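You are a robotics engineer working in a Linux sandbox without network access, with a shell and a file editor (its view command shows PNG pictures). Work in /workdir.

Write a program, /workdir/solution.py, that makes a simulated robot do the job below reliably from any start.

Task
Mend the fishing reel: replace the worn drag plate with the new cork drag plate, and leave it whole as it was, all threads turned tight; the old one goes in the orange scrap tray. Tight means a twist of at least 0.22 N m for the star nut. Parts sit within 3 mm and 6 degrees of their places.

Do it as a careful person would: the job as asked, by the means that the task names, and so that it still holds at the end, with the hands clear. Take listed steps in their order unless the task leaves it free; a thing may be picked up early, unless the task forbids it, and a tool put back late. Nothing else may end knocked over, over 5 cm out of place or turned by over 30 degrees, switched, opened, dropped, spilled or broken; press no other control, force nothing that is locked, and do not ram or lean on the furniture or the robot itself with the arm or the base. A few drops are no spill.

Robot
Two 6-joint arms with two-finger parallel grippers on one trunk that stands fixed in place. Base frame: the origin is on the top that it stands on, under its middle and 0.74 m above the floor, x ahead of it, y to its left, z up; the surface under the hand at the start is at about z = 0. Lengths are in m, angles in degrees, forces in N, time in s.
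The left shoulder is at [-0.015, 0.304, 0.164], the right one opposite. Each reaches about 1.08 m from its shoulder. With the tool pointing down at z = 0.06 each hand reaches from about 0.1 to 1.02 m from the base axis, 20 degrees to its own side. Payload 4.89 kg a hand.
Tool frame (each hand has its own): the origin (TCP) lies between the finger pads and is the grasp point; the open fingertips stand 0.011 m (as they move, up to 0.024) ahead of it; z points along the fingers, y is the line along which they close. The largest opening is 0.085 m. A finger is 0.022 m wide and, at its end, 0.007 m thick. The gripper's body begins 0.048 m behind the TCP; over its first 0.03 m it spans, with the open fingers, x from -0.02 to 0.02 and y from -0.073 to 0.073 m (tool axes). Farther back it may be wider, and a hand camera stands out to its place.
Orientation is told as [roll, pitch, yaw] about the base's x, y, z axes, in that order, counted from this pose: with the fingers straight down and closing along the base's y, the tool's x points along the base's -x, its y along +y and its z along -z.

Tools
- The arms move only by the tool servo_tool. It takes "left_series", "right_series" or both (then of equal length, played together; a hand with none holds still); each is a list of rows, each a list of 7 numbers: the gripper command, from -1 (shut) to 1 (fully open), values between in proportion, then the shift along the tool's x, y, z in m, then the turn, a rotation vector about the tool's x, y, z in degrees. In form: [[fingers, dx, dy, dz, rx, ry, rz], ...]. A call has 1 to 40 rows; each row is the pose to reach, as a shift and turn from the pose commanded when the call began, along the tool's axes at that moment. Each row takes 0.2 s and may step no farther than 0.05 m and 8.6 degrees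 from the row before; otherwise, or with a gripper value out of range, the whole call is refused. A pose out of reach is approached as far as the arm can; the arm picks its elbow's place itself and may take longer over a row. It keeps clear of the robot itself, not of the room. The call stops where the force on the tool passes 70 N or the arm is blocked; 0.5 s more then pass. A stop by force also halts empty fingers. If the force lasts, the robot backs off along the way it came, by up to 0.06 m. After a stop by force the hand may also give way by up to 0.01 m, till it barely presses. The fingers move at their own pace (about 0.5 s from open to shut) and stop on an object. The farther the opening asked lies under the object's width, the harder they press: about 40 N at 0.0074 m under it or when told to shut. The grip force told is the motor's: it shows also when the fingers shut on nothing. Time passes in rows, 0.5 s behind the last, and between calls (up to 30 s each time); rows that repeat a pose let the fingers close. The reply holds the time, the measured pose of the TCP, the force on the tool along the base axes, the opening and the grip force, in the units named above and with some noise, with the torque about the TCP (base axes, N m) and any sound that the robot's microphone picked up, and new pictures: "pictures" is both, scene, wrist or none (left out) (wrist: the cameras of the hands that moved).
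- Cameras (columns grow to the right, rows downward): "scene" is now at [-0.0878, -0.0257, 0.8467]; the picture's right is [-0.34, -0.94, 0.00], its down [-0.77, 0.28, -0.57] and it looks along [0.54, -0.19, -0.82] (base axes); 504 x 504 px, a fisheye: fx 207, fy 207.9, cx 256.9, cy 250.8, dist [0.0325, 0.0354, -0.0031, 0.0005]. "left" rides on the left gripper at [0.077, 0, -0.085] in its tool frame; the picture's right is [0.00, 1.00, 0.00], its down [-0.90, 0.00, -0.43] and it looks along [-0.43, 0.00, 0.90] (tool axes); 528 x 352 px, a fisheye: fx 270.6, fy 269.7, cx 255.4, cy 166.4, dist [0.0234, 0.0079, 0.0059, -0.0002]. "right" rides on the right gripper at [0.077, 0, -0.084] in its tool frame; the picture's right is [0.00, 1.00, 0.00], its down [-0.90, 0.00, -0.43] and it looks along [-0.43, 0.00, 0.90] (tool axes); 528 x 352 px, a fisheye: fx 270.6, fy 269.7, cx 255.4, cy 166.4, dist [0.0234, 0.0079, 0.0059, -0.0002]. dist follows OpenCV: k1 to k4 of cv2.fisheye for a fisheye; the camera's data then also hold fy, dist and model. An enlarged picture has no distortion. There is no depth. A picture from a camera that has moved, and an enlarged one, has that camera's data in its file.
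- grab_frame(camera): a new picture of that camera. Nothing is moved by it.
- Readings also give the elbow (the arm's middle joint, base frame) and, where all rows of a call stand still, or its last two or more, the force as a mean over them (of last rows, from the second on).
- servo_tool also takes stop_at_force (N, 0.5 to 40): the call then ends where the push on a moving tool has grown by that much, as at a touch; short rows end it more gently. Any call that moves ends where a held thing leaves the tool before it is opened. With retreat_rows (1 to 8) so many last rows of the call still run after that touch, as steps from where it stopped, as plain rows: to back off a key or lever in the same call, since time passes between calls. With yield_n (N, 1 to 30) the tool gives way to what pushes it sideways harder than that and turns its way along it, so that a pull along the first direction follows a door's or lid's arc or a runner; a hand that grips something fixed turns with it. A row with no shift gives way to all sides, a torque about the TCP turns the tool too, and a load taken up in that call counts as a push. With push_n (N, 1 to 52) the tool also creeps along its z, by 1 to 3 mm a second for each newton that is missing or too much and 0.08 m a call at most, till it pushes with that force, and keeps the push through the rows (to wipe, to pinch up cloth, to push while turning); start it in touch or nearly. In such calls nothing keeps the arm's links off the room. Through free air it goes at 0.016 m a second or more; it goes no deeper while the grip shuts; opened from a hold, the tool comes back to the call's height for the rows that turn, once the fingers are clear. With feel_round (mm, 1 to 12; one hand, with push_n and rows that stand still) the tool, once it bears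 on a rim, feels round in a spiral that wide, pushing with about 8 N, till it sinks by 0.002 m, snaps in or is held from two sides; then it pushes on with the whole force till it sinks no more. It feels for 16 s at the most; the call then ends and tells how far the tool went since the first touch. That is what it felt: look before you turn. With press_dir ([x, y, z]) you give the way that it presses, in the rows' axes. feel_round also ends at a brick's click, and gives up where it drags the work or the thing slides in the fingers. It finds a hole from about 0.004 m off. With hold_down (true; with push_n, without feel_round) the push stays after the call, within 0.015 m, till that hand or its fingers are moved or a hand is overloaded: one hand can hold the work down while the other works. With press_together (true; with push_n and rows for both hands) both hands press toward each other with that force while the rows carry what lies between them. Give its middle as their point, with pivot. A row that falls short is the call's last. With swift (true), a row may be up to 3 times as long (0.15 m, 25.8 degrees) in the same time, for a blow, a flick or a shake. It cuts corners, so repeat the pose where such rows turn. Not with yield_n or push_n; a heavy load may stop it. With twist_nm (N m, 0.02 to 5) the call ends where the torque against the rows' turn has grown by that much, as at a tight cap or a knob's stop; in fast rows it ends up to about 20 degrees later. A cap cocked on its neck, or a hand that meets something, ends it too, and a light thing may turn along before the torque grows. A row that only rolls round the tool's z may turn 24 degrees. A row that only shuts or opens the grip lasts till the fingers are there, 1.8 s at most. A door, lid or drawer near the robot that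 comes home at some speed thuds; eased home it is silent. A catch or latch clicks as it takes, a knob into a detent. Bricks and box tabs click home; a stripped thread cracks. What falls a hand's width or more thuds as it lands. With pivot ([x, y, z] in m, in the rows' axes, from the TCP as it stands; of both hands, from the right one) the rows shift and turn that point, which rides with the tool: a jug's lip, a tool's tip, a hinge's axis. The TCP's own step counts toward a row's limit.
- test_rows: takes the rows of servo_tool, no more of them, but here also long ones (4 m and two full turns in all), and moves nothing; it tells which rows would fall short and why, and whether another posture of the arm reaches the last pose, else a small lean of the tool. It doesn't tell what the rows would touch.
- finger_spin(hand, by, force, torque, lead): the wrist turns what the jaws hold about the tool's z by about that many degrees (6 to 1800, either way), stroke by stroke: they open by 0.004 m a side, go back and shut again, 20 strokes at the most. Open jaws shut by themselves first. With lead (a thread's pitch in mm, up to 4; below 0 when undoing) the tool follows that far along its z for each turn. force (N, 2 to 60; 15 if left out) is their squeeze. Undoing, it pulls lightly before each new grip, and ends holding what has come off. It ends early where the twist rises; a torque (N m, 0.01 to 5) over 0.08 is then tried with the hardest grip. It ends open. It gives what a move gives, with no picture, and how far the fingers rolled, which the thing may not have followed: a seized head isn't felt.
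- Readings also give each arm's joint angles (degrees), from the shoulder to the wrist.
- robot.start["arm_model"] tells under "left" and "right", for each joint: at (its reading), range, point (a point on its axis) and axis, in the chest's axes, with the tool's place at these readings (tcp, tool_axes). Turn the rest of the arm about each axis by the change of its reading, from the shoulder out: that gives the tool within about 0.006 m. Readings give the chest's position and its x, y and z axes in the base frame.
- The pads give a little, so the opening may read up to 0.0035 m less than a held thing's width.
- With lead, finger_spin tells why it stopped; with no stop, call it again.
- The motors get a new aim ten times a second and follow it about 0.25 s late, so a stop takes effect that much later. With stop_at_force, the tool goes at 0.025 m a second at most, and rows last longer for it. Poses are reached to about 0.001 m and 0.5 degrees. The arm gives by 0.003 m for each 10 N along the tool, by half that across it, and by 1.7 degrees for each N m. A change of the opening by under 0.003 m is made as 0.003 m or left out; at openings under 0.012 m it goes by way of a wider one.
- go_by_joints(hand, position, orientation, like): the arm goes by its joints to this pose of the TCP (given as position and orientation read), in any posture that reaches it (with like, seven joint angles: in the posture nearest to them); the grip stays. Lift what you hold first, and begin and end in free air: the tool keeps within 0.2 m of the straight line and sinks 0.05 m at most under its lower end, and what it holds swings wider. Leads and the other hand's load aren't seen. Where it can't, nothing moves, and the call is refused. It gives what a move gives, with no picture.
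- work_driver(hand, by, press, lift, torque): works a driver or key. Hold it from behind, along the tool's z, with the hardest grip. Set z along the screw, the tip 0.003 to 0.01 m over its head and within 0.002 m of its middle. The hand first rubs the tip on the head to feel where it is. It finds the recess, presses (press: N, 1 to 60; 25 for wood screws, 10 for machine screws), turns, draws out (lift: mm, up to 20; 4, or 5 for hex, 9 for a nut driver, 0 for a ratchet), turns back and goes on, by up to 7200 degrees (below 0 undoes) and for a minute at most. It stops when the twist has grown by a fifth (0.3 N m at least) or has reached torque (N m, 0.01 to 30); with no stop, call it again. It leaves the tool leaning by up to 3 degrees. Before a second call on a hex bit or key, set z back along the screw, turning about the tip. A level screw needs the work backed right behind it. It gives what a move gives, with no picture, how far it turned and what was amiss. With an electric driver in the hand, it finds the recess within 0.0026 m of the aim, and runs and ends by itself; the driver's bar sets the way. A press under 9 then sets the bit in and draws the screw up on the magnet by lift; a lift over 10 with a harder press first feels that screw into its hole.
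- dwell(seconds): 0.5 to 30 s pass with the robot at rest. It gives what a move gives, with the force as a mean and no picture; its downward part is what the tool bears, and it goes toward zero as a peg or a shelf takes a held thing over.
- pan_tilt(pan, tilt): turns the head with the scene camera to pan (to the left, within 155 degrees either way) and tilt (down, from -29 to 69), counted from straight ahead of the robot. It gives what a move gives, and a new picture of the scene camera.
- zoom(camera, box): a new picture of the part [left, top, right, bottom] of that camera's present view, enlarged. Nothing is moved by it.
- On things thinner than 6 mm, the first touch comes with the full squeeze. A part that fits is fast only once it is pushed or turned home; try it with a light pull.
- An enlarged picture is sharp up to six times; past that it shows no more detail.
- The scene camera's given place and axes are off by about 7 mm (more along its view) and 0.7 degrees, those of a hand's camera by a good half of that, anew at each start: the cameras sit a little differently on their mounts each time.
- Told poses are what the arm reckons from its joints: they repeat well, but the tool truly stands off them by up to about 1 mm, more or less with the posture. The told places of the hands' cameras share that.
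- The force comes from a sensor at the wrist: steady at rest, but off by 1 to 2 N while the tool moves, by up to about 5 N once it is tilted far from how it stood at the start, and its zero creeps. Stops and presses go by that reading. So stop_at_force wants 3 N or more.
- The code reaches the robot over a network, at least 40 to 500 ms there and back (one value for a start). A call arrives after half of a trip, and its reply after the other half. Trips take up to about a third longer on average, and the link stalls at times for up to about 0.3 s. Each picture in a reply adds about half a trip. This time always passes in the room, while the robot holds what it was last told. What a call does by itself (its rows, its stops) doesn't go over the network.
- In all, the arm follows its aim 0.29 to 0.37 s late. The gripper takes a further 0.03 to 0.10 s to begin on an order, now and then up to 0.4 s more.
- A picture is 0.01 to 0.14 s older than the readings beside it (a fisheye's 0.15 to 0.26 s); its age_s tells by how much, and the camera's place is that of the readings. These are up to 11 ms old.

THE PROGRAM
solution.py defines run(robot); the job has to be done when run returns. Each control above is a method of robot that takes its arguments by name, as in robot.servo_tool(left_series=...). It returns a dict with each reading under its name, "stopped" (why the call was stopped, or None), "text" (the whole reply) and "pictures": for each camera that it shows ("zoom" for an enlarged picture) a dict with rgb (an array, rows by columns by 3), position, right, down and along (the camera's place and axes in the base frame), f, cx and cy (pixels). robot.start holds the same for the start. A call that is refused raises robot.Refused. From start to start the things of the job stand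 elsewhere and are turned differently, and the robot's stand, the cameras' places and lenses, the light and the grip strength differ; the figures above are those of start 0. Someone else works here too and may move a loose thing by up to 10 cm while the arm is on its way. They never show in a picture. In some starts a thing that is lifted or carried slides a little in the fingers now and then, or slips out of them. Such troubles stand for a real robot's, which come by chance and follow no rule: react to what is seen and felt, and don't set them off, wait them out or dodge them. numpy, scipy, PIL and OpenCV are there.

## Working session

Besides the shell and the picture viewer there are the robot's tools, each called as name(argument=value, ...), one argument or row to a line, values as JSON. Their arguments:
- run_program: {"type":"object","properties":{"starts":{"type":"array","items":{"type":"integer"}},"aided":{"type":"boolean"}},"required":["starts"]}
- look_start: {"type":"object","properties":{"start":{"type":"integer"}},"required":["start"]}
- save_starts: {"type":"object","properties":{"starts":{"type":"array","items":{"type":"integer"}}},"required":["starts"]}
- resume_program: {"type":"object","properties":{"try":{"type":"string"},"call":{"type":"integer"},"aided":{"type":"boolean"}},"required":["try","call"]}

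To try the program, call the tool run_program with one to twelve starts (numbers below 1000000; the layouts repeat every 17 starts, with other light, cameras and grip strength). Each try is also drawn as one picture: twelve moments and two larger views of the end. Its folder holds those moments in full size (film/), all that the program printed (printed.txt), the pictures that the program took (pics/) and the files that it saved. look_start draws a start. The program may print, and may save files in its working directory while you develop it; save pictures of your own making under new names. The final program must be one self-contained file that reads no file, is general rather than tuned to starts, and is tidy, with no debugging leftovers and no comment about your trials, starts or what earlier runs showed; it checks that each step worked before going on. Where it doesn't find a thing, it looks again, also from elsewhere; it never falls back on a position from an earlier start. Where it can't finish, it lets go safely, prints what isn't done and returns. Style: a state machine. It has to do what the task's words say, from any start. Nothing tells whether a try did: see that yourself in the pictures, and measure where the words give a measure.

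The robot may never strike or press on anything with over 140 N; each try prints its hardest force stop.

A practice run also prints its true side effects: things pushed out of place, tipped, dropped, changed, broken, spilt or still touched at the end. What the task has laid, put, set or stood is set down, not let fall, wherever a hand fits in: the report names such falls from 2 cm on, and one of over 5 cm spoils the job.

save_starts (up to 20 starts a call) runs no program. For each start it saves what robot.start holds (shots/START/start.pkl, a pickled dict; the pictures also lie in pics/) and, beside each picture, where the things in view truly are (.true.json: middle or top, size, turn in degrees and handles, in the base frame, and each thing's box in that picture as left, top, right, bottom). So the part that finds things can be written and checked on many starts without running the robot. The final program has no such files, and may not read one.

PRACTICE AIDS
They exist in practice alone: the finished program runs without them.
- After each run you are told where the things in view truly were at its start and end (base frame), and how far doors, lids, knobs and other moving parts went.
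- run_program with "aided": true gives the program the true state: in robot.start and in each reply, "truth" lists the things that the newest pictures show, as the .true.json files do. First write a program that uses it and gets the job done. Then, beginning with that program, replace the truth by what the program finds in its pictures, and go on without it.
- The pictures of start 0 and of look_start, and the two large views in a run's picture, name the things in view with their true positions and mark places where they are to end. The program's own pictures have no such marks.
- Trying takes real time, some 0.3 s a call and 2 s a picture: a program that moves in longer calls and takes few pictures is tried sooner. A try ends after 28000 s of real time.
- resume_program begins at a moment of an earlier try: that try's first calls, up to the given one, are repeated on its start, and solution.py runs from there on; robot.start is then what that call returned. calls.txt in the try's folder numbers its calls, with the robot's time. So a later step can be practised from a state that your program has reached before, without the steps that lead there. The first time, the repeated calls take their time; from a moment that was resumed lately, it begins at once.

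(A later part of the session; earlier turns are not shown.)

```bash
        if pose := self.see_lying(self.part, known.place):
            self.lying[self.part] = self.same_way_round(pose, known.yaw)
        return pose is not None

    def same_way_round(self, pose, yaw):
        return replace(pose, yaw=yaw + wrap(pose.yaw - yaw, self.part.period or 360))

    def park(self):
        tried = []
        for spot in self.free_spots(self.part):
            if all(span(spot, other) > 0.05 for other in tried):
                tried.append(spot)
                if not self.set_down(spot):
                    continue
                if self.look_again():
                    return self.decide
                self.bare[np.linalg.norm(flat_grid(BENCH, BENCH_HALF, CELL) - spot, axis=-1) < 0.01] = 0
                raise Slipped
        raise Stuck(f'there is no room for the {self.part.name}')

    def scrap(self):
        floor = self.tray.place + TRAY_FLOOR * Z
        if not any(self.set_down(floor + aside * heading(bearing(floor - self.hand.base))) for aside in (0, 0.02)):
            self.setback('the worn plate does not go into the tray')
            return self.park
        place = self.lying[WORN].place
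        pose = self.lying[WORN] if self.look_again() else self.examine(WORN, place)[1]
        self.measure_tray()
        self.scrapped = pose is not None and self.in_tray(pose.place, 0.02) and pose.place[2] < TRAY_HEIGHT
        if not self.scrapped:
            raise Slipped
        return self.decide

    # onto the spindle

    def fetch(self):
        """Pick up a part that lies flat."""
        part = self.part
        if part not in self.lying:
            return self.recover
        known = self.lying[part]
        self.release()
        leans = {WORN: (25, 35), CORK: (0, 15, 25, 35)}.get(part, (0,))
        choice = self.approach([known], leans, part.period, wound=-WRIST_RANGE if part is NUT else 0)
        if choice is None:
            return self.rescue
        if not self.look_again():
            raise Slipped
        if span(self.lying[part].place, known.place) > 0.008 or not self.grip(choice[0], self.lying[part]):
            return self.fetch
        del self.lying[part]
        self.hand.go(self.hand.aim.moved(0.02 * Z))
        if part is WORN:
            return self.scrap
        if not self.check_hold():
            self.setback(f'the {part.name} does not sit straight in the fingers')
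            return self.park
        return self.put_on

    def put_on(self):
        hand, hold, part = self.hand, self.hold, self.part
        over = at_height(self.reel.place, OVER_SPINDLE)
        yaws = [self.reel.yaw + hold.yaw] if part is SPOOL else ALL_YAWS
        wound = -WRIST_RANGE if part is NUT else None
        if self.travel([hold.upright(over, yaw) for yaw in yaws], wound=wound) is None:
            self.arrive([hold.upright(over, yaw + 180) for yaw in yaws])
        if not self.check_hold() or not self.slide_down():
            self.setback(f'the {part.name} does not go on the spindle')
            self.draw_off()
            return self.park
        self.stack.append(part)
        if part is NUT:
            return self.screw
        self.release()
        self.rise()
        return self.check_seat

    def slide_down(self):
        """Centre the held part and lower it over the spindle to where it comes to rest; tell whether it got there."""
        hand, part = self.hand, self.part
        miss = at_height(self.reel.place - self.held_place(), 0)
        if np.linalg.norm(miss) > 0.0007:
            hand.go(hand.aim.moved(miss))
        rest = THREAD_START if part is NUT else part.seat
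        for attempt in range(4):
            way = self.held_place()[2] - rest + 0.003
            if abs(self.hold.lean) < 20:
                way = min(way, hand.aim.place[2] + PALM - SPINDLE_TOP - 0.001)
            if not hand.probe(-way * Z, TOUCH * (1 + attempt / 2)):
                return True
            if self.held_place()[2] > rest + 0.0015:
                self.check_hold()
            if self.held_place()[2] < rest + (0.0015 if part is NUT else 0.003):
                return True
            if self.held_place()[2] > THREAD_START:
                hand.feel_for_hole()
        return False

    def check_seat(self):
        pose = self.see_on_spindle(self.part)
        if pose is None:
            raise Slipped
        return self.judge_seat(pose)

    def judge_seat(self, pose):
        part = self.part
        is_turned = part is SPOOL and abs(wrap(pose.yaw - self.reel.yaw, 180)) > 4
        self.askew = part is not NUT and (is_turned or pose.place[2] > part.seat + 0.0035)
        if self.askew:
            self.setback(f'the {part.name} does not sit right')
        return self.decide

    # trouble

    def recover(self):
        """Find the part again after it has slipped or been moved."""
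        part, known = self.part, self.lying.pop(self.part, self.reel)
        near, yaw = (self.held_place(), self.hand.aim.yaw - self.hold.yaw) if self.hold else (known.place, known.yaw)
        self.stack = [other for other in self.stack if other is not part]
        self.askew = False
        self.release()
        self.rise()
        belongs = part is WORN or WORN in self.stack or self.scrapped and self.stack == MENDED[:MENDED.index(part)]
        if belongs and span(near, self.reel.place) < 0.08:
            self.stack.append(part)
            if self.face(self.seat(part).place, 0.17, unit(Z + 0.5 * heading(bearing(self.hand.base - near)))):
                if pose := self.see_on_spindle(part):
                    return self.judge_seat(pose)
            self.stack.pop()
        pose = self.search(part, near)
        if pose is None:
            raise Stuck(f'the {part.name} was not found')
        if belongs and pose.tilt < 8 and np.linalg.norm(pose.place - self.seat(part).place) < 0.004 and self.scrapped:
            self.stack.append(part)
            return self.judge_seat(pose)
        self.threaded &= part is not NUT
        self.lying[part] = self.same_way_round(pose, yaw)
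        in_the_open = span(pose.place, self.reel.place) > 0.06 + part.radius and pose.place[2] < TRAY_HEIGHT / 2
        return self.decide if pose.tilt < 8 and in_the_open and self.look_again() else self.rescue

    def rescue(self):
        """Pick up a part that leans, stands on edge or lies in a corner, to lay it flat in the open."""
        hand, part, pose = self.hand, self.part, self.lying[self.part]
        poses = [pose, pose.overturned(part.height)] if part.two_faced else [pose]
        for spare in (SPARE, SPARE / 2):
            self.release(spare)
            leans = (-15, 0, 15, 25, 35, 50) + ((65, 80, 90, 105) if part is not SPOOL else ())
            if choice := self.approach(poses, leans, part.period // 2 if part is NUT else part.period):
                break
        else:
            raise Stuck(f'the {part.name} lies where the fingers cannot get at it')
        if not self.grip(*choice):
            self.empty_grips.append(pose.place)
            return self.recover
        del self.lying[part]
        if span(pose.place, self.reel.place) < 0.01:
            self.draw_off()
        else:
            hand.probe(-HOVER * hand.aim.axes[:, 2], 3 * TOUCH)
        return self.scrap if part is WORN else self.park

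    def back_off(self):
        """After a bump: go up, and keep higher from now on."""
        self.clutter += 0.03
        carrying = self.hold and self.part not in self.stack
        if not carrying:
            self.release()
        self.hand.probe(HOVER * Z, 5 * TOUCH)
        return self.survey if self.bare is None else self.park if carrying else self.decide

    # the end

    def finish(self):
        pose = self.see_on_spindle(NUT)
        if pose is None or pose.place[2] > NUT.seat + 0.003:
            self.setback('the star nut is not down on the collar')
            self.tight, self.askew = False, True
            return self.decide
        self.hand.go(self.hand.aim.at(0.3))
        print('Done: the cork plate is in, the star nut is tight and the worn plate lies in the tray.')
        return None

    def give_up(self, trouble):
        """Put down what the hand carries, move it clear and tell what is left to do."""
        hand = self.hand
        try:
            if self.hold and self.part not in self.stack:
                if not any(self.set_down(spot) for spot in self.free_spots(self.part)[:200:40]):
                    hand.probe(-hand.aim.place[2] * Z, TOUCH)
        except (Slipped, Bumped, self.robot.Refused):
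            pass
        self.release()
        hand.probe(max(0.25 - hand.aim.place[2], 0.01) * Z, 5 * TOUCH)
        undone = [f'the {part.name} is not on the reel' for part in MENDED if part not in self.stack]
        undone += ['the worn plate is not in the tray'] * (not self.scrapped)
        undone += ['the star nut has not been tightened'] * (not self.tight)
        print(f'Not done, because {trouble}: {"; ".join(undone)}.')


def run(robot):
    Job(robot).run()
E
python - <<'E'
def sub(f,a,b):
    s=open(f).read(); assert s.count(a)==1,(f,a,s.count(a)); open(f,'w').write(s.replace(a,b))
f='src/a_model.py'
sub(f,'''    return vector / np.linalg.norm(vector)''','''    return vector / max(np.linalg.norm(vector), 1e-12)''')
sub(f,'''        return self.place + own @ self.axes.T
''','''        return self.place + own @ self.axes.T

    def overturned(self, height):
        """The same pose of a thing of this height that is alike on both faces, counted from its other face."""
        return Pose(self.points(height * Z), 2 * self.fall - self.yaw, 180 - self.tilt, self.fall + 180)
''')
sub(f,'''def fingertip(opening):''','''PALM, WRIST = 0.048, 0.242      # how far behind the TCP the gripper's body begins and the wrist bends


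def fingertip(opening):''')
sub(f,'''    period: int = 0 ''','''    match: float        # how well they fit pictures in which the part shows clearly
    period: int = 0 ''')
sub(f,'period=60, two_faced=True)','match=0.66, period=60, two_faced=True)')
sub(f,'shape=(drum(0.011, 0, 0.012),), two_faced=True)','shape=(drum(0.011, 0, 0.012),), match=0.74, two_faced=True)')
sub(f,'''heading(DOT_ANGLES))), period=180)''','''heading(DOT_ANGLES))),
             match=0.65, period=180)''')
sub(f,'shape=(drum(0.026, 0, 0.009),))','shape=(drum(0.026, 0, 0.009),), match=0.85)')
sub(f,"colours=('dark', 'brass'), two_faced=True)","colours=('dark', 'brass'), match=0.62, two_faced=True)")
f='src/c_match.py'
sub(f,"for grid in grids]) - grids[..., 2]","for grid in grids])\n    match -= 0.3 * grids[..., 2]")
sub(f,'''def likely_places''','''def on_leaflet(leaflet, point):
    offset = point - leaflet.place
    along, across = abs(offset @ heading(leaflet.yaw)), abs(offset @ heading(leaflet.yaw + 90))
    return along < LEAFLET_HALF[0] and across < LEAFLET_HALF[1] * (1 - (point[2] - 0.02) / LEAFLET_HEIGHT)


def likely_places''')
sub(f,"behind_leaflet(leaflet, grids[peak] + 0.3 * Z, grids[peak] - 0.02 * Z)","on_leaflet(leaflet, grids[peak])")
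sub('dev/wrap.py',"check_seat recover finish","check_seat recover rescue back_off finish")
sub('dev/wrap.py',"in ('recover', 'give_up')","in ('recover', 'rescue', 'give_up')")
sub('dev/wrap.py',"_fit_mount = fit_mount","""_locate = locate
def locate(views, part, middle, reach):
    out = _locate(views, part, middle, reach); _seen[0] += 1
    LOG('   loc%d' % _seen[0], _chain(), part.name, len(views), 'at', _mm(middle), 'score %.2f' % out[0], _mm(out[1].points(part.height / 2 * Z)), 'yaw %.0f tilt %.0f fall %.0f' % (out[1].yaw, out[1].tilt, out[1].fall))
    _pickle.dump(([({k: x for k, x in v.lens.items() if k != 'rgb'}, cv2.imencode('.png', v.lens['rgb'])[1], v.place, v.axes) for v in views], part.name, middle, reach, out[0], (out[1].place, out[1].yaw, out[1].tilt, out[1].fall)), open('loc%03d.pkl' % _seen[0], 'wb'))
    return out
_likely = likely_places
def likely_places(views, part, near, leaflet):
    out = _likely(views, part, near, leaflet); _seen[0] += 1; LOG('   likely%d' % _seen[0], part.name, len(views), ' '.join(map(_mm, out[:5])))
    _pickle.dump(([({k: x for k, x in v.lens.items() if k != 'rgb'}, cv2.imencode('.png', v.lens['rgb'])[1], v.place, v.axes) for v in views], part.name, near, (leaflet.place, leaflet.yaw)), open('lik%03d.pkl' % _seen[0], 'wb'))
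    return out
_fit_mount = fit_mount""")
E
dev/build.sh; python - <<'E'
import sys; sys.path.insert(0,'dev')
from dd import *
rng=np.random.default_rng(1)
for _ in range(3):
    p=Pose(rng.normal(size=3),*rng.uniform(0,180,3)); q=p.overturned(.012)
    print(np.round(p.axes.T@q.axes,2).tolist())
    h=plan_hold(NUT,30,65); s=h.at(p); print(np.round(h.place(s)-p.place,5), np.abs(h.balls(s)[:12,:3]-p.points(drum(.3*NUT.radius,0,.012)[0,::2])).max())
D=dataset()
for s,d in D.items():
    vs=[View(d[k][0]) for k in('scene_zoom','w0','w1')]; T=d['truth']; L=T['reel leaflet']; c=T['new cork drag plate']['centre']
    print(s,[[int(1000*span(p,c)) for p in likely_places(v,CORK,np.array(T['star nut']['centre']),Pose(at_height(L['centre'],0),L['yaw']))[:3]] for v in (vs,vs[1:])],end='; ')
E
```

```text
[[-1.0, 0.0, 0.0], [0.0, 1.0, -0.0], [-0.0, -0.0, -1.0]]
[0. 0. 0.] 1.1102230246251565e-16
[[-1.0, -0.0, 0.0], [-0.0, 1.0, 0.0], [-0.0, -0.0, -1.0]]
[0. 0. 0.] 1.1102230246251565e-16
[[-1.0, -0.0, 0.0], [-0.0, 1.0, -0.0], [-0.0, -0.0, -1.0]]
[ 0. -0. -0.] 1.1102230246251565e-16
0 [[2, 146, 103], [2, 146, 103]]; 1 [[5, 260, 251], [6, 251, 269]]; 2 [[4, 233, 222], [4, 222, 237]]; 3 [[4, 239, 219], [4, 216, 247]]; 4 [[4, 338, 285], [4, 256, 353]]; 6 [[1, 219, 185], [1, 222, 191]]; 8 [[6, 49, 159], [12, 54, 85]]; 10 [[3, 45, 105], [5, 44, 104]]; 11 [[6, 224, 236], [6, 224, 38]]; 13 [[3, 161, 130], [3, 161, 145]]; 15 [[1, 192, 242], [1, 192, 110]]; 16 [[7, 279, 245], [7, 291, 248]]; 
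```

```bash
cd /workdir && ls && ls src dev && wc -l src/* && cat dev/build.sh && cat dev/wrap.py && cat src/a_model.py
```

```text
dev
pics
runs
shots
solution.py
src
start0
dev:
base.py
build.sh
cal1.py
dd.py
ds.py
e1.py
e10.py
e11.py
e12.py
e13.py
e2.py
e3.py
e4.py
e5.py
e6.py
e7.py
e8.py
e9.py
meas.py
meas2.py
mont.py
show.py
src_v1
tm1.py
tm2.py
top.py
tv1.py
tv2.py
tv3.py
tv4.py
tv5.py
wrap.py
x1.py
x2.py

src:
a_model.py
b_view.py
c_find.py
c_match.py
d_hand.py
e_room.py
f_cell.py
g_job.py
  159 src/a_model.py
  139 src/b_view.py
  120 src/c_find.py
  129 src/c_match.py
  155 src/d_hand.py
  122 src/e_room.py
  195 src/f_cell.py
  480 src/g_job.py
 1499 total
#!/bin/bash
# build.sh [final | extra files]
cd /workdir
if [ "$1" = final ]; then cat src/*.py > solution.py; else cat src/*.py dev/wrap.py "$@" > solution.py; fi
python -c "import ast;ast.parse(open('solution.py').read())" && python -m pyflakes solution.py 2>/dev/null; true


# ======== dev logging (not part of the final program)
import sys as _sys, pickle as _pickle, traceback as _tb
_log = open('log.txt', 'w'); _n = [0]; _seen = [0]
def LOG(*a): print(*a, file=_log, flush=True)
def _mm(v): return '[' + ' '.join('%.1f' % (1000 * x) for x in v) + ']'
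def _chain():
    f, names = _sys._getframe(2), []
    while f and f.f_code.co_name != 'run':
        if not f.f_code.co_name.startswith(('_', '<')) and f.f_code.co_name != 'play': names.append(f.f_code.co_name)
        f = f.f_back
    return '/'.join(names[::-1])
class _Proxy:
    def __init__(s, r): s.r = r; s.start = r.start; s.Refused = r.Refused; s.t = 0; s.tests = 0; s.truth = {}
    def __getattr__(s, name):
        def _call(**kw):
            r = getattr(s.r, name)(**kw); _n[0] += 1
            for t in r.get('truth', []): s.truth[t['name']] = t
            if name == 'test_rows':
                if 'every row' not in r['text']: LOG(_n[0], '  test', r['text'][:150].replace('\n', ' '))
            elif 'right_position' in r:
                s.t = r['t']
                extra = [l for l in r['text'].split('\n') if l and not l.startswith(('left_', 'right_', 'chest', 'head', 't:', 'stopped', 'right joints', 'left joints'))]
                LOG(_n[0], '%.1f' % r['t'], _chain(), len(kw.get('right_series', [])), {k: v for k, v in kw.items() if 'series' not in k and k != 'pictures'} or '', _mm(r['right_position']), r['right_orientation'], 'F', r['right_ft_force'], 'T', r['right_ft_torque'], 'w%.1f' % (1000 * r['right_grip_width']), 'f%.0f' % r['right_finger_force'], 'j%.0f' % r['right_joint angles'][6], r['stopped'] or '', ' '.join(extra))
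            return r
        return _call
_see_part = see_part
def see_part(view, part, guess, freedoms, *a, **k):
    pose = _see_part(view, part, guess, freedoms, *a, **k); _seen[0] += 1
    place, edge = fit_rings(view, part.rings, guess, freedoms)
    LOG('   see%d' % _seen[0], _chain(), part.name, 'OK' if pose else 'NO', _mm(place), 'off', _mm(place - guess), 'edge %s col %.2f' % (np.round(edge, 2), colour_share(view, part, place)), 'yaw %.1f' % pose.yaw if pose else '')
    _pickle.dump(({k: v for k, v in view.lens.items() if k != 'rgb'}, cv2.imencode('.png', view.lens['rgb'])[1], view.place, view.axes, part.name, guess, freedoms, place, pose is not None, _chain()), open('see%03d.pkl' % _seen[0], 'wb'))
    return pose
_locate = locate
def locate(views, part, middle, reach):
    out = _locate(views, part, middle, reach); _seen[0] += 1
    LOG('   loc%d' % _seen[0], _chain(), part.name, len(views), 'at', _mm(middle), 'score %.2f' % out[0], _mm(out[1].points(part.height / 2 * Z)), 'yaw %.0f tilt %.0f fall %.0f' % (out[1].yaw, out[1].tilt, out[1].fall))
    _pickle.dump(([({k: x for k, x in v.lens.items() if k != 'rgb'}, cv2.imencode('.png', v.lens['rgb'])[1], v.place, v.axes) for v in views], part.name, middle, reach, out[0], (out[1].place, out[1].yaw, out[1].tilt, out[1].fall)), open('loc%03d.pkl' % _seen[0], 'wb'))
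    return out
_likely = likely_places
def likely_places(views, part, near, leaflet):
    out = _likely(views, part, near, leaflet); _seen[0] += 1; LOG('   likely%d' % _seen[0], part.name, len(views), ' '.join(map(_mm, out[:5])))
    _pickle.dump(([({k: x for k, x in v.lens.items() if k != 'rgb'}, cv2.imencode('.png', v.lens['rgb'])[1], v.place, v.axes) for v in views], part.name, near, (leaflet.place, leaflet.yaw)), open('lik%03d.pkl' % _seen[0], 'wb'))
    return out
_fit_mount = fit_mount
def fit_mount(hand, shots, reel):
    out = _fit_mount(hand, shots, reel); LOG('   mount', _mm(hand.mount_error[:3]), np.round(np.degrees(hand.mount_error[3:]), 2), _mm(out[0].place), '%.2f misfit %.3f' % (out[0].yaw, 1000 * out[1])); return out
_trail = []
def _state(name):
    f = getattr(Job, name)
    def _g(self, *a):
        LOG('==', name, self.part.name, 'call', _n[0]); _trail.append(name + ':' + self.part.name[:4] if name in ('recover', 'rescue', 'give_up') else '')
        try: return f(self, *a)
        except Exception as e:
            LOG('!!', name, repr(e)); _trail.append('%s@%s:%s' % (type(e).__name__, name, self.part.name[:4])); raise
    setattr(Job, name, _g)
for _s in 'survey calibrate unscrew screw take_off lift_off park scrap fetch put_on check_seat recover rescue back_off finish give_up'.split(): _state(_s)
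def run(robot):
    p = _Proxy(robot); job = Job(p)
    try: (experiment if 'experiment' in globals() else Job.run)(job)
    except Exception: LOG(_tb.format_exc()); print(_tb.format_exc()[-900:])
    print('t=%.0f calls=%d setbacks=%d' % (p.t, _n[0], job.setbacks), ' '.join(filter(None, _trail)))
"""Mend a fishing reel: swap its worn drag plate for the new cork one.

The right arm does the work and its hand camera does the measuring; the left arm keeps out of the way.
Lengths are in metres and angles in degrees. A part's place is the middle of its underside.
"""
from dataclasses import dataclass, replace
from functools import cached_property
from itertools import product

import cv2
import numpy as np
from scipy.optimize import least_squares
from scipy.spatial.transform import Rotation

X, Y, Z = np.eye(3)


# ---------------------------------------------------------------- geometry

def heading(angle):
    """Horizontal unit vectors at these angles from the x axis."""
    angle = np.radians(angle)
    return np.stack([np.cos(angle), np.sin(angle), np.zeros_like(angle)], -1)


def bearing(vector):
    return np.degrees(np.arctan2(vector[1], vector[0]))


def wrap(angle, period=360):
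    return (angle + period / 2) % period - period / 2


def unit(vector):
    return vector / max(np.linalg.norm(vector), 1e-12)


def at_height(point, z):
    return np.array([point[0], point[1], z])


def span(a, b):
    """Horizontal distance between two points."""
    return float(np.hypot(a[0] - b[0], a[1] - b[1]))


def turned(*angles, order='xyz'):
    return Rotation.from_euler(order, angles, degrees=True).as_matrix()


@dataclass(frozen=True)
class Pose:
    """Where a thing is: it is turned by yaw about its own axis, which leans by tilt toward the bearing fall."""
    place: np.ndarray
    yaw: float = 0.0
    tilt: float = 0.0
    fall: float = 0.0

    @cached_property
    def axes(self):
        return turned(self.yaw - self.fall, self.tilt, self.fall, order='zyz')

    def points(self, own):
        """Points of the thing's own frame in the base frame."""
        return self.place + own @ self.axes.T

    def overturned(self, height):
        """The same pose of a thing of this height that is alike on both faces, counted from its other face."""
        return Pose(self.points(height * Z), 2 * self.fall - self.yaw, 180 - self.tilt, self.fall + 180)


@dataclass(frozen=True)
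class Stance:
    """A pose of the tool. The yaw is not wrapped, so it also tells how the wrist is wound.

    A positive lean swings the fingertips to the camera's side.
    """
    place: np.ndarray
    yaw: float
    lean: float = 0.0
    roll: float = 0.0

    @cached_property
    def axes(self):
        return turned(self.roll, self.lean, self.yaw) * (-1, 1, -1)

    def moved(self, by):
        return replace(self, place=self.place + by)

    def at(self, z):
        return replace(self, place=at_height(self.place, z))


PALM, WRIST = 0.048, 0.242      # how far behind the TCP the gripper's body begins and the wrist bends


def fingertip(opening):
    """How far the fingertips stand ahead of the TCP."""
    return np.sqrt(0.0575 ** 2 - (opening / 2 - 0.0057) ** 2) - 0.033


# ---------------------------------------------------------------- the reel and its parts

def drum(radius, bottom, top, middle=0.0):
    """A cylinder, as the corners of its two faces."""
    outline = middle + radius * heading(np.arange(0, 360, 15.0))
    return np.array([outline + bottom * Z, outline + top * Z])


def nut_arm(angle):
    """A bar from the nut's hub outward, with as many corners as a drum."""
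    corners = [out * heading(angle) + side * heading(angle + 90)
               for out, side in ((0.0102, -0.004), (0.023, -0.004), (0.023, 0.004), (0.0102, 0.004))]
    return np.repeat([corners + 0.001 * Z, corners + 0.011 * Z], 6, axis=1)


@dataclass(frozen=True, eq=False)
class Part:
    """A round part that goes on the spindle. Heights count from its underside."""
    name: str
    radius: float
    height: float
    seat: float         # height above the table at which it sits on the reel
    width: float        # between the pads
    tips: float         # height of the fingertips in a grip
    rings: tuple        # (radius, height) of the circular edges seen from above
    face: tuple         # (radius, height) of a circle on its top that shows its colour
    colours: tuple      # that of its top comes first
    shape: tuple        # prisms, the one with the bore first
    match: float        # how well they fit pictures in which the part shows clearly
    period: int = 0     # the tool's yaw in a grip is the part's plus a multiple of this; 0 for any yaw
    two_faced: bool = False     # either side may be up


SPINDLE_TOP, BORE = 0.1145, 0.0044
PITCH, THREAD_START = 0.00125, 0.1105      # the nut rests at that height before its thread takes
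DOT_CIRCLE, DOT_RADIUS, DOT_HEIGHT = 0.033, 0.00645, 0.028
DOT_ANGLES = np.array([45, 90, 135, 225, 270, 315])
TRAY_HALF, TRAY_HEIGHT, TRAY_FLOOR = np.array([0.065, 0.055]), 0.02, 0.004
LEAFLET_HALF, LEAFLET_HEIGHT = np.array([0.21, 0.0965]), 0.265

NUT = Part('star nut', radius=0.0235, height=0.012, seat=0.103, width=0.044, tips=0.0015,
           rings=((0.00425, 0.012), (0.01025, 0.012)), face=(0.007, 0.012), colours=('red',),
           shape=(drum(0.011, 0, 0.012), *map(nut_arm, range(0, 360, 60))), match=0.66, period=60, two_faced=True)
COLLAR = Part('collar', radius=0.011, height=0.012, seat=0.091, width=0.022, tips=0.0015,
              rings=((0.00445, 0.012), (0.01025, 0.012)), face=(0.0075, 0.012), colours=('brass',),
              shape=(drum(0.011, 0, 0.012),), match=0.74, two_faced=True)
SPOOL = Part('spool', radius=0.05, height=0.047, seat=0.049, width=0.032, tips=0.031,
             rings=((0.0044, 0.042), (0.0152, 0.042), (0.0496, 0.028)), face=(0.043, 0.028), colours=('grey', 'line'),
             shape=(drum(0.016, 0.028, 0.042), drum(0.05, 0, 0.003), drum(0.043, 0.003, 0.025), drum(0.05, 0.025, 0.028),
                    *(drum(0.007, 0.028, 0.047, 0.04 * side) for side in (X, -X)),
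                    *(drum(DOT_RADIUS, 0.028, 0.0282, DOT_CIRCLE * way) for way in heading(DOT_ANGLES))),
             match=0.65, period=180)
CORK = Part('cork plate', radius=0.026, height=0.009, seat=0.040, width=0.052, tips=0.001,
            rings=((0.0044, 0.009), (0.0255, 0.009)), face=(0.016, 0.009), colours=('cork', 'brass'),
            shape=(drum(0.026, 0, 0.009),), match=0.85)
WORN = replace(CORK, name='worn plate', rings=((0.0257, 0.009),), colours=('dark', 'brass'), match=0.62, two_faced=True)
```

```bash
cd /workdir && cat src/b_view.py src/c_find.py
```

```text
# ---------------------------------------------------------------- pictures

COLOURS = {     # ranges of hue, saturation and value
    'red': ((-25, 8), (0.45, 1), (0.08, 1)),
    'orange': ((6, 24), (0.55, 1), (0.15, 1)),
    'cork': ((20, 55), (0.18, 0.8), (0.15, 1)),
    'brass': ((25, 75), (0.15, 1), (0.12, 1)),
    'line': ((60, 100), (0.35, 1), (0.15, 1)),
    'grey': ((-180, 180), (0, 0.4), (0.2, 1)),
    'dark': ((-180, 180), (0, 1), (0.001, 0.42)),
    'paper': ((-180, 180), (0, 0.2), (0.35, 1)),
    'table': ((95, 172), (0.12, 0.7), (0.08, 0.8)),
}


class View:
    """A picture with its camera's place and axes (the rows right, down and along)."""

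    def __init__(self, picture, place=None, axes=None):
        self.lens = picture
        self.place = np.array(picture['position']) if place is None else place
        self.axes = np.array([picture[k] for k in ('right', 'down', 'along')]) if axes is None else axes

    @cached_property
    def image(self):
        return cv2.GaussianBlur(self.lens['rgb'].astype(np.float32), (0, 0), 0.6)

    def project(self, points):
        x, y, z = np.moveaxis((points - self.place) @ self.axes.T, -1, 0)
        lens = self.lens
        if lens.get('model') == 'fisheye':
            off_axis = np.maximum(np.hypot(x, y), 1e-9)
            angle = np.minimum(np.arctan2(off_axis, z), 1.5)
            scale = angle * np.polyval([*lens['dist'][::-1], 1], angle ** 2) / off_axis
        else:
            scale = 1 / np.maximum(z, 1e-6)
        return np.stack([lens['cx'] + lens['f'] * x * scale, lens['cy'] + lens.get('fy', lens['f']) * y * scale], -1)

    def sample(self, image, points):
        """What an image like this view's holds at a two-dimensional array of points; nan outside it."""
        pixels = np.clip(self.project(points), -9, 9999).astype(np.float32)
        return cv2.remap(image, pixels, None, cv2.INTER_LINEAR, borderValue=(np.nan,) * 3)

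    def colours(self, points):
        return self.sample(self.image, points)

    def pixel_size(self, point):
        return np.linalg.norm(point - self.place) / self.lens['f']

    def box(self, point, radius):
        """A square of the picture that holds a ball of this radius round the point."""
        size = np.array(self.lens['rgb'].shape[1::-1])
        half = np.clip(radius / self.pixel_size(point), 30, size.min() / 2)
        middle = np.clip(self.project(point), half, size - half)
        return [int(edge) for edge in (*(middle - half), *(middle + half))]


def flat_grid(middle, half, step):
    """Points on the level plane through middle, with x along the columns and y along the rows."""
    ticks = np.arange(-round(half / step), round(half / step) + 1) * step
    return middle + ticks[None, :, None] * X + ticks[:, None, None] * Y


def has_colour(rgb, *names):
    """Which of a two-dimensional array of colours are of one of these kinds."""
    hsv = cv2.cvtColor(np.nan_to_num(rgb) / 255, cv2.COLOR_RGB2HSV)
    hsv[..., 0] = wrap(hsv[..., 0])
    return np.any([cv2.inRange(hsv, *np.array(COLOURS[name]).T) for name in names], axis=0)


def edge_strength(view, rings, places, blur):
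    """For each place, how well each ring round it shows as an edge, from 0 to 1."""
    outward = heading(np.arange(0, 360, 9.0) + 2)
    strengths = []
    for radius, height in rings:
        middles = places[:, None] + height * Z
        inner, outer = (view.colours(middles + (radius + side) * outward) for side in (-blur, blur))
        step = np.linalg.norm(outer - inner, axis=-1) / (np.linalg.norm(outer + inner, axis=-1) + 40)
        step = np.nan_to_num(step)
        strengths.append(np.mean(step / (step + 0.06), axis=1))
    return np.array(strengths)


def fit_rings(view, rings, guess, freedoms):
    """Shift the rings from guess, by at most the vectors in freedoms, to where they lie best on edges.

    Returns the place, and for each ring how much better it shows there than a little wider or narrower.
    """
    limit = np.linalg.norm(freedoms, axis=1)
    directions = np.array(freedoms) / limit[:, None]
    pixel = view.pixel_size(guess)
    shift, reach, step = np.zeros_like(limit), limit, max(min(limit.max() / 3, 0.001), pixel)
    while step > 0.00004:
        ticks = [np.arange(-np.ceil(r / step), np.ceil(r / step) + 1) * step for r in reach]
        shifts = np.clip(shift + np.stack(np.meshgrid(*ticks), -1).reshape(-1, len(reach)), -limit, limit)
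        strength = edge_strength(view, rings, guess + shifts @ directions, max(0.7 * step, pixel))
        shift = shifts[np.argmax(np.sqrt(strength).sum(0))]
        reach, step = np.minimum(reach, 1.5 * step), step / 2.5
    place = guess + shift @ directions
    blur, aside = max(1.3 * pixel, 0.0003), max(4 * pixel, 0.0016)
    on, wider, narrower = (edge_strength(view, [(r + d, h) for r, h in rings], place[None], blur)[:, 0]
                           for d in (0, aside, -aside))
    return place, on - np.minimum(wider, narrower)


def colour_share(view, part, place):
    """How much of the part's face, if it lay there, has the part's colour."""
    radius, height = part.face
    circle = place + height * Z + radius * heading(np.arange(0, 360, 7.5))
    return float(has_colour(view.colours(circle[None]), part.colours[0]).mean())


def part_yaw(view, part, place):
    """The direction of an arm of the nut, or of the spool's two knobs."""
    if not part.period:
        return 0.0
    yaws = np.arange(0, part.period, 0.5)
    if part is NUT:
        arms = heading(yaws[:, None] + np.arange(0, 360, 60.0))
        points = np.concatenate([place + 0.0105 * Z + r * arms for r in np.linspace(0.015, 0.021, 7)], axis=1)
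        match = has_colour(view.colours(points), 'red').mean(1)
    else:
        dots = place + DOT_HEIGHT * Z + DOT_CIRCLE * heading(yaws[:, None] + DOT_ANGLES)
        points = np.concatenate([dots + 0.8 * DOT_RADIUS * way for way in heading(np.arange(0, 360, 45.0))], axis=1)
        match = -np.log(np.nan_to_num(view.colours(points).max(-1), nan=100) + 20).mean(1)
    best = yaws[np.argmax(match)]
    near = wrap(yaws - best, part.period)
    weight = np.maximum(match - match.max() + 0.3 * np.ptp(match), 0) * (abs(near) < 20) + 1e-9
    return float(best + np.average(near, weights=weight))


def see_part(view, part, guess, freedoms):
    """The part's pose near guess, or None if it is not there."""
    place, edges = fit_rings(view, part.rings, guess, freedoms)
    if min(edges[-1], edges.mean()) < 0.25 or colour_share(view, part, place) < 0.45:
        return None
    return Pose(place, part_yaw(view, part, place))


# ---------------------------------------------------------------- finding things on the table

BENCH = np.array([0.33, -0.25, 0.0])     # middle of the part of the table that is searched
BENCH_HALF, CELL = 0.5, 0.002


def blobs(mask, grid, least, most):
    """The middle and the points of each patch of the mask with an area between least and most, largest first."""
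    count, labels, stats, _ = cv2.connectedComponentsWithStats(mask.astype(np.uint8))
    areas = stats[:, cv2.CC_STAT_AREA] * CELL ** 2
    patches = [grid[labels == k] for k in np.argsort(-areas) if k > 0 and least <= areas[k] <= most]
    return [(points.mean(0), points) for points in patches]


def colour_blobs(view, colour, z, least, most):
    grid = flat_grid(BENCH + z * Z, BENCH_HALF, CELL)
    mask = has_colour(view.colours(grid), colour).astype(np.uint8)
    return blobs(cv2.morphologyEx(mask, cv2.MORPH_CLOSE, np.ones((3, 3))), grid, least, most)


def match_dots(view, guess, reach):
    """The spool's pose near guess that best fits its black dots, and how dark they are there."""
    places = flat_grid(guess + DOT_HEIGHT * Z, reach, 0.0015).reshape(-1, 3)
    angles = np.arange(0, 360, 5)

    def brightness(radius):
        return np.nan_to_num(view.colours(places[:, None] + radius * heading(angles)).max(-1))

    flange = np.percentile(brightness(0.0445), 30, axis=1)[:, None] + 1
    dark = np.mean([np.clip(1 - brightness(DOT_CIRCLE + d) / flange, 0, 1) for d in (-0.0045, 0, 0.0045)], axis=0)
    dots = (angles[:36, None] + DOT_ANGLES) // 5
    match = np.mean([dark[:, (dots + k) % 72] for k in (-1, 0, 1)], axis=(0, 3))
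    match -= np.mean([dark[:, (dots + k) % 72] for k in (-4, 4)], axis=(0, 3))
    place, yaw = np.unravel_index(np.argmax(match), match.shape)
    return Pose(places[place] - DOT_HEIGHT * Z, float(angles[yaw])), float(match.max())


def find_reel(views):
    """The spool under a red star that shows in two views; pictures of it on the leaflet lie at other heights."""
    best, best_match = None, 0.25
    for view in views:
        for star, _ in colour_blobs(view, 'red', NUT.seat + NUT.height, 3e-4, 25e-4):
            fits = [match_dots(other, at_height(star, SPOOL.seat), 0.018) for other in views]
            fits.sort(key=lambda fit: -fit[1])
            if fits[1][1] > best_match:
                best, best_match = fits[0][0], fits[1][1]
    return best


def find_tray(view):
    for _, points in colour_blobs(view, 'orange', TRAY_HEIGHT / 2, 0.006, 0.025):
        middle, size, angle = cv2.minAreaRect(points[:, :2].astype(np.float32))
        if np.all(abs(np.sort(size)[::-1] - 2 * TRAY_HALF - 0.006) < 0.018):
            return Pose(at_height(middle, 0), angle if size[0] > size[1] else angle + 90)
    return None


def find_leaflet(views):
    """The pose of the folded leaflet: its near face is paper up to its border and no farther."""
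    along, up = np.linspace(-0.9, 0.9, 9), np.linspace(0.1, 0.9, 5)

    def border(inset):
        """Points of the face this far inside its border, as (along the ridge, across it, up)."""
        u, t = 1 - inset / LEAFLET_HALF[0], inset / LEAFLET_HEIGHT
        face = np.array([(a, b) for a in along for b in (t, 1 - t)] + [(a, b) for a in (-u, u) for b in up])
        return np.c_[face[:, 0] * LEAFLET_HALF[0], (face[:, 1] - 1) * LEAFLET_HALF[1], face[:, 1] * LEAFLET_HEIGHT]

    papers = [np.float32(has_colour(view.image, 'paper')) - has_colour(view.image, 'table') for view in views]
    best, half, yaws = Pose(BENCH + 0.1 * X, -90.0), 0.36, np.arange(-90, 90, 6.0)
    for step in (0.02, 0.008, 0.003):
        places, fits = flat_grid(best.place, half, step).reshape(-1, 1, 3), []
        for yaw in best.yaw + yaws:
            axes = np.array([heading(yaw), heading(yaw + 90), Z])
            match = sum(np.nan_to_num(view.sample(paper, places + border(step) @ axes)
                                      - view.sample(paper, places + border(-step) @ axes)).mean(1)
                        for view, paper in zip(views, papers))
            fits.append((match.max(), Pose(places[np.argmax(match), 0], yaw)))
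        match, best = max(fits, key=lambda fit: fit[0])
        half, yaws = 1.5 * step, np.linspace(-1, 1, 7) * 300 * step
    return best if match > 0.6 else None


def bare_table(views):
    """For each point of the bench, whether some view shows the bare table there."""
    grid = flat_grid(BENCH, BENCH_HALF, CELL)
    bare = np.any([has_colour(view.colours(grid), 'table') for view in views], axis=0).astype(np.uint8)
    return cv2.medianBlur(bare, 3)


def fit_mount(hand, shots, reel):
    """Fit the hand camera's mounting error and the reel's pose to the dots and the nut in (picture, stance) shots.

    Leaves the error with the hand, and returns the reel's pose and the typical miss.
    """
    marks = []
    for shot in shots:
        view = hand.view(*shot)
        spool, _ = match_dots(view, at_height(reel.place, SPOOL.seat), 0.016)
        yaw = reel.yaw + wrap(spool.yaw - reel.yaw, 180)
        circles = [(DOT_RADIUS, DOT_CIRCLE, angle, SPOOL.seat + DOT_HEIGHT, 0.003) for angle in DOT_ANGLES]
        for radius, out, angle, z, reach in circles + [(NUT.rings[0][0], 0, 0, NUT.seat + NUT.height, 0.006)]:
            rings = [(radius, 0)] if out else [(radius, 0) for radius, _ in NUT.rings]
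            middle, edges = fit_rings(view, rings, at_height(spool.place + out * heading(yaw + angle), z),
                                     [reach * X, reach * Y])
            if edges.min() > (0.5 if out else 0.25):
                marks.append((shot, out, angle, z, view.project(middle), view.pixel_size(middle)))
    if len(marks) < 10:
        return reel, np.inf

    def misses(values):
        hand.mount_error = values[:6]
        return np.concatenate([
            size * (hand.view(*shot).project(at_height(values[6:8], z) + out * heading(values[8] + angle)) - pixel)
            for shot, out, angle, z, pixel, size in marks] + [values[:3] / 20, values[3:6] / 35])

    fit = least_squares(misses, [*hand.mount_error, *reel.place[:2], reel.yaw], loss='soft_l1', f_scale=0.0002,
                        x_scale=[0.001] * 3 + [0.01] * 3 + [0.001, 0.001, 1], gtol=None)
    return Pose(at_height(fit.x[6:8], 0), fit.x[8]), float(np.percentile(abs(misses(fit.x)), 75))
```

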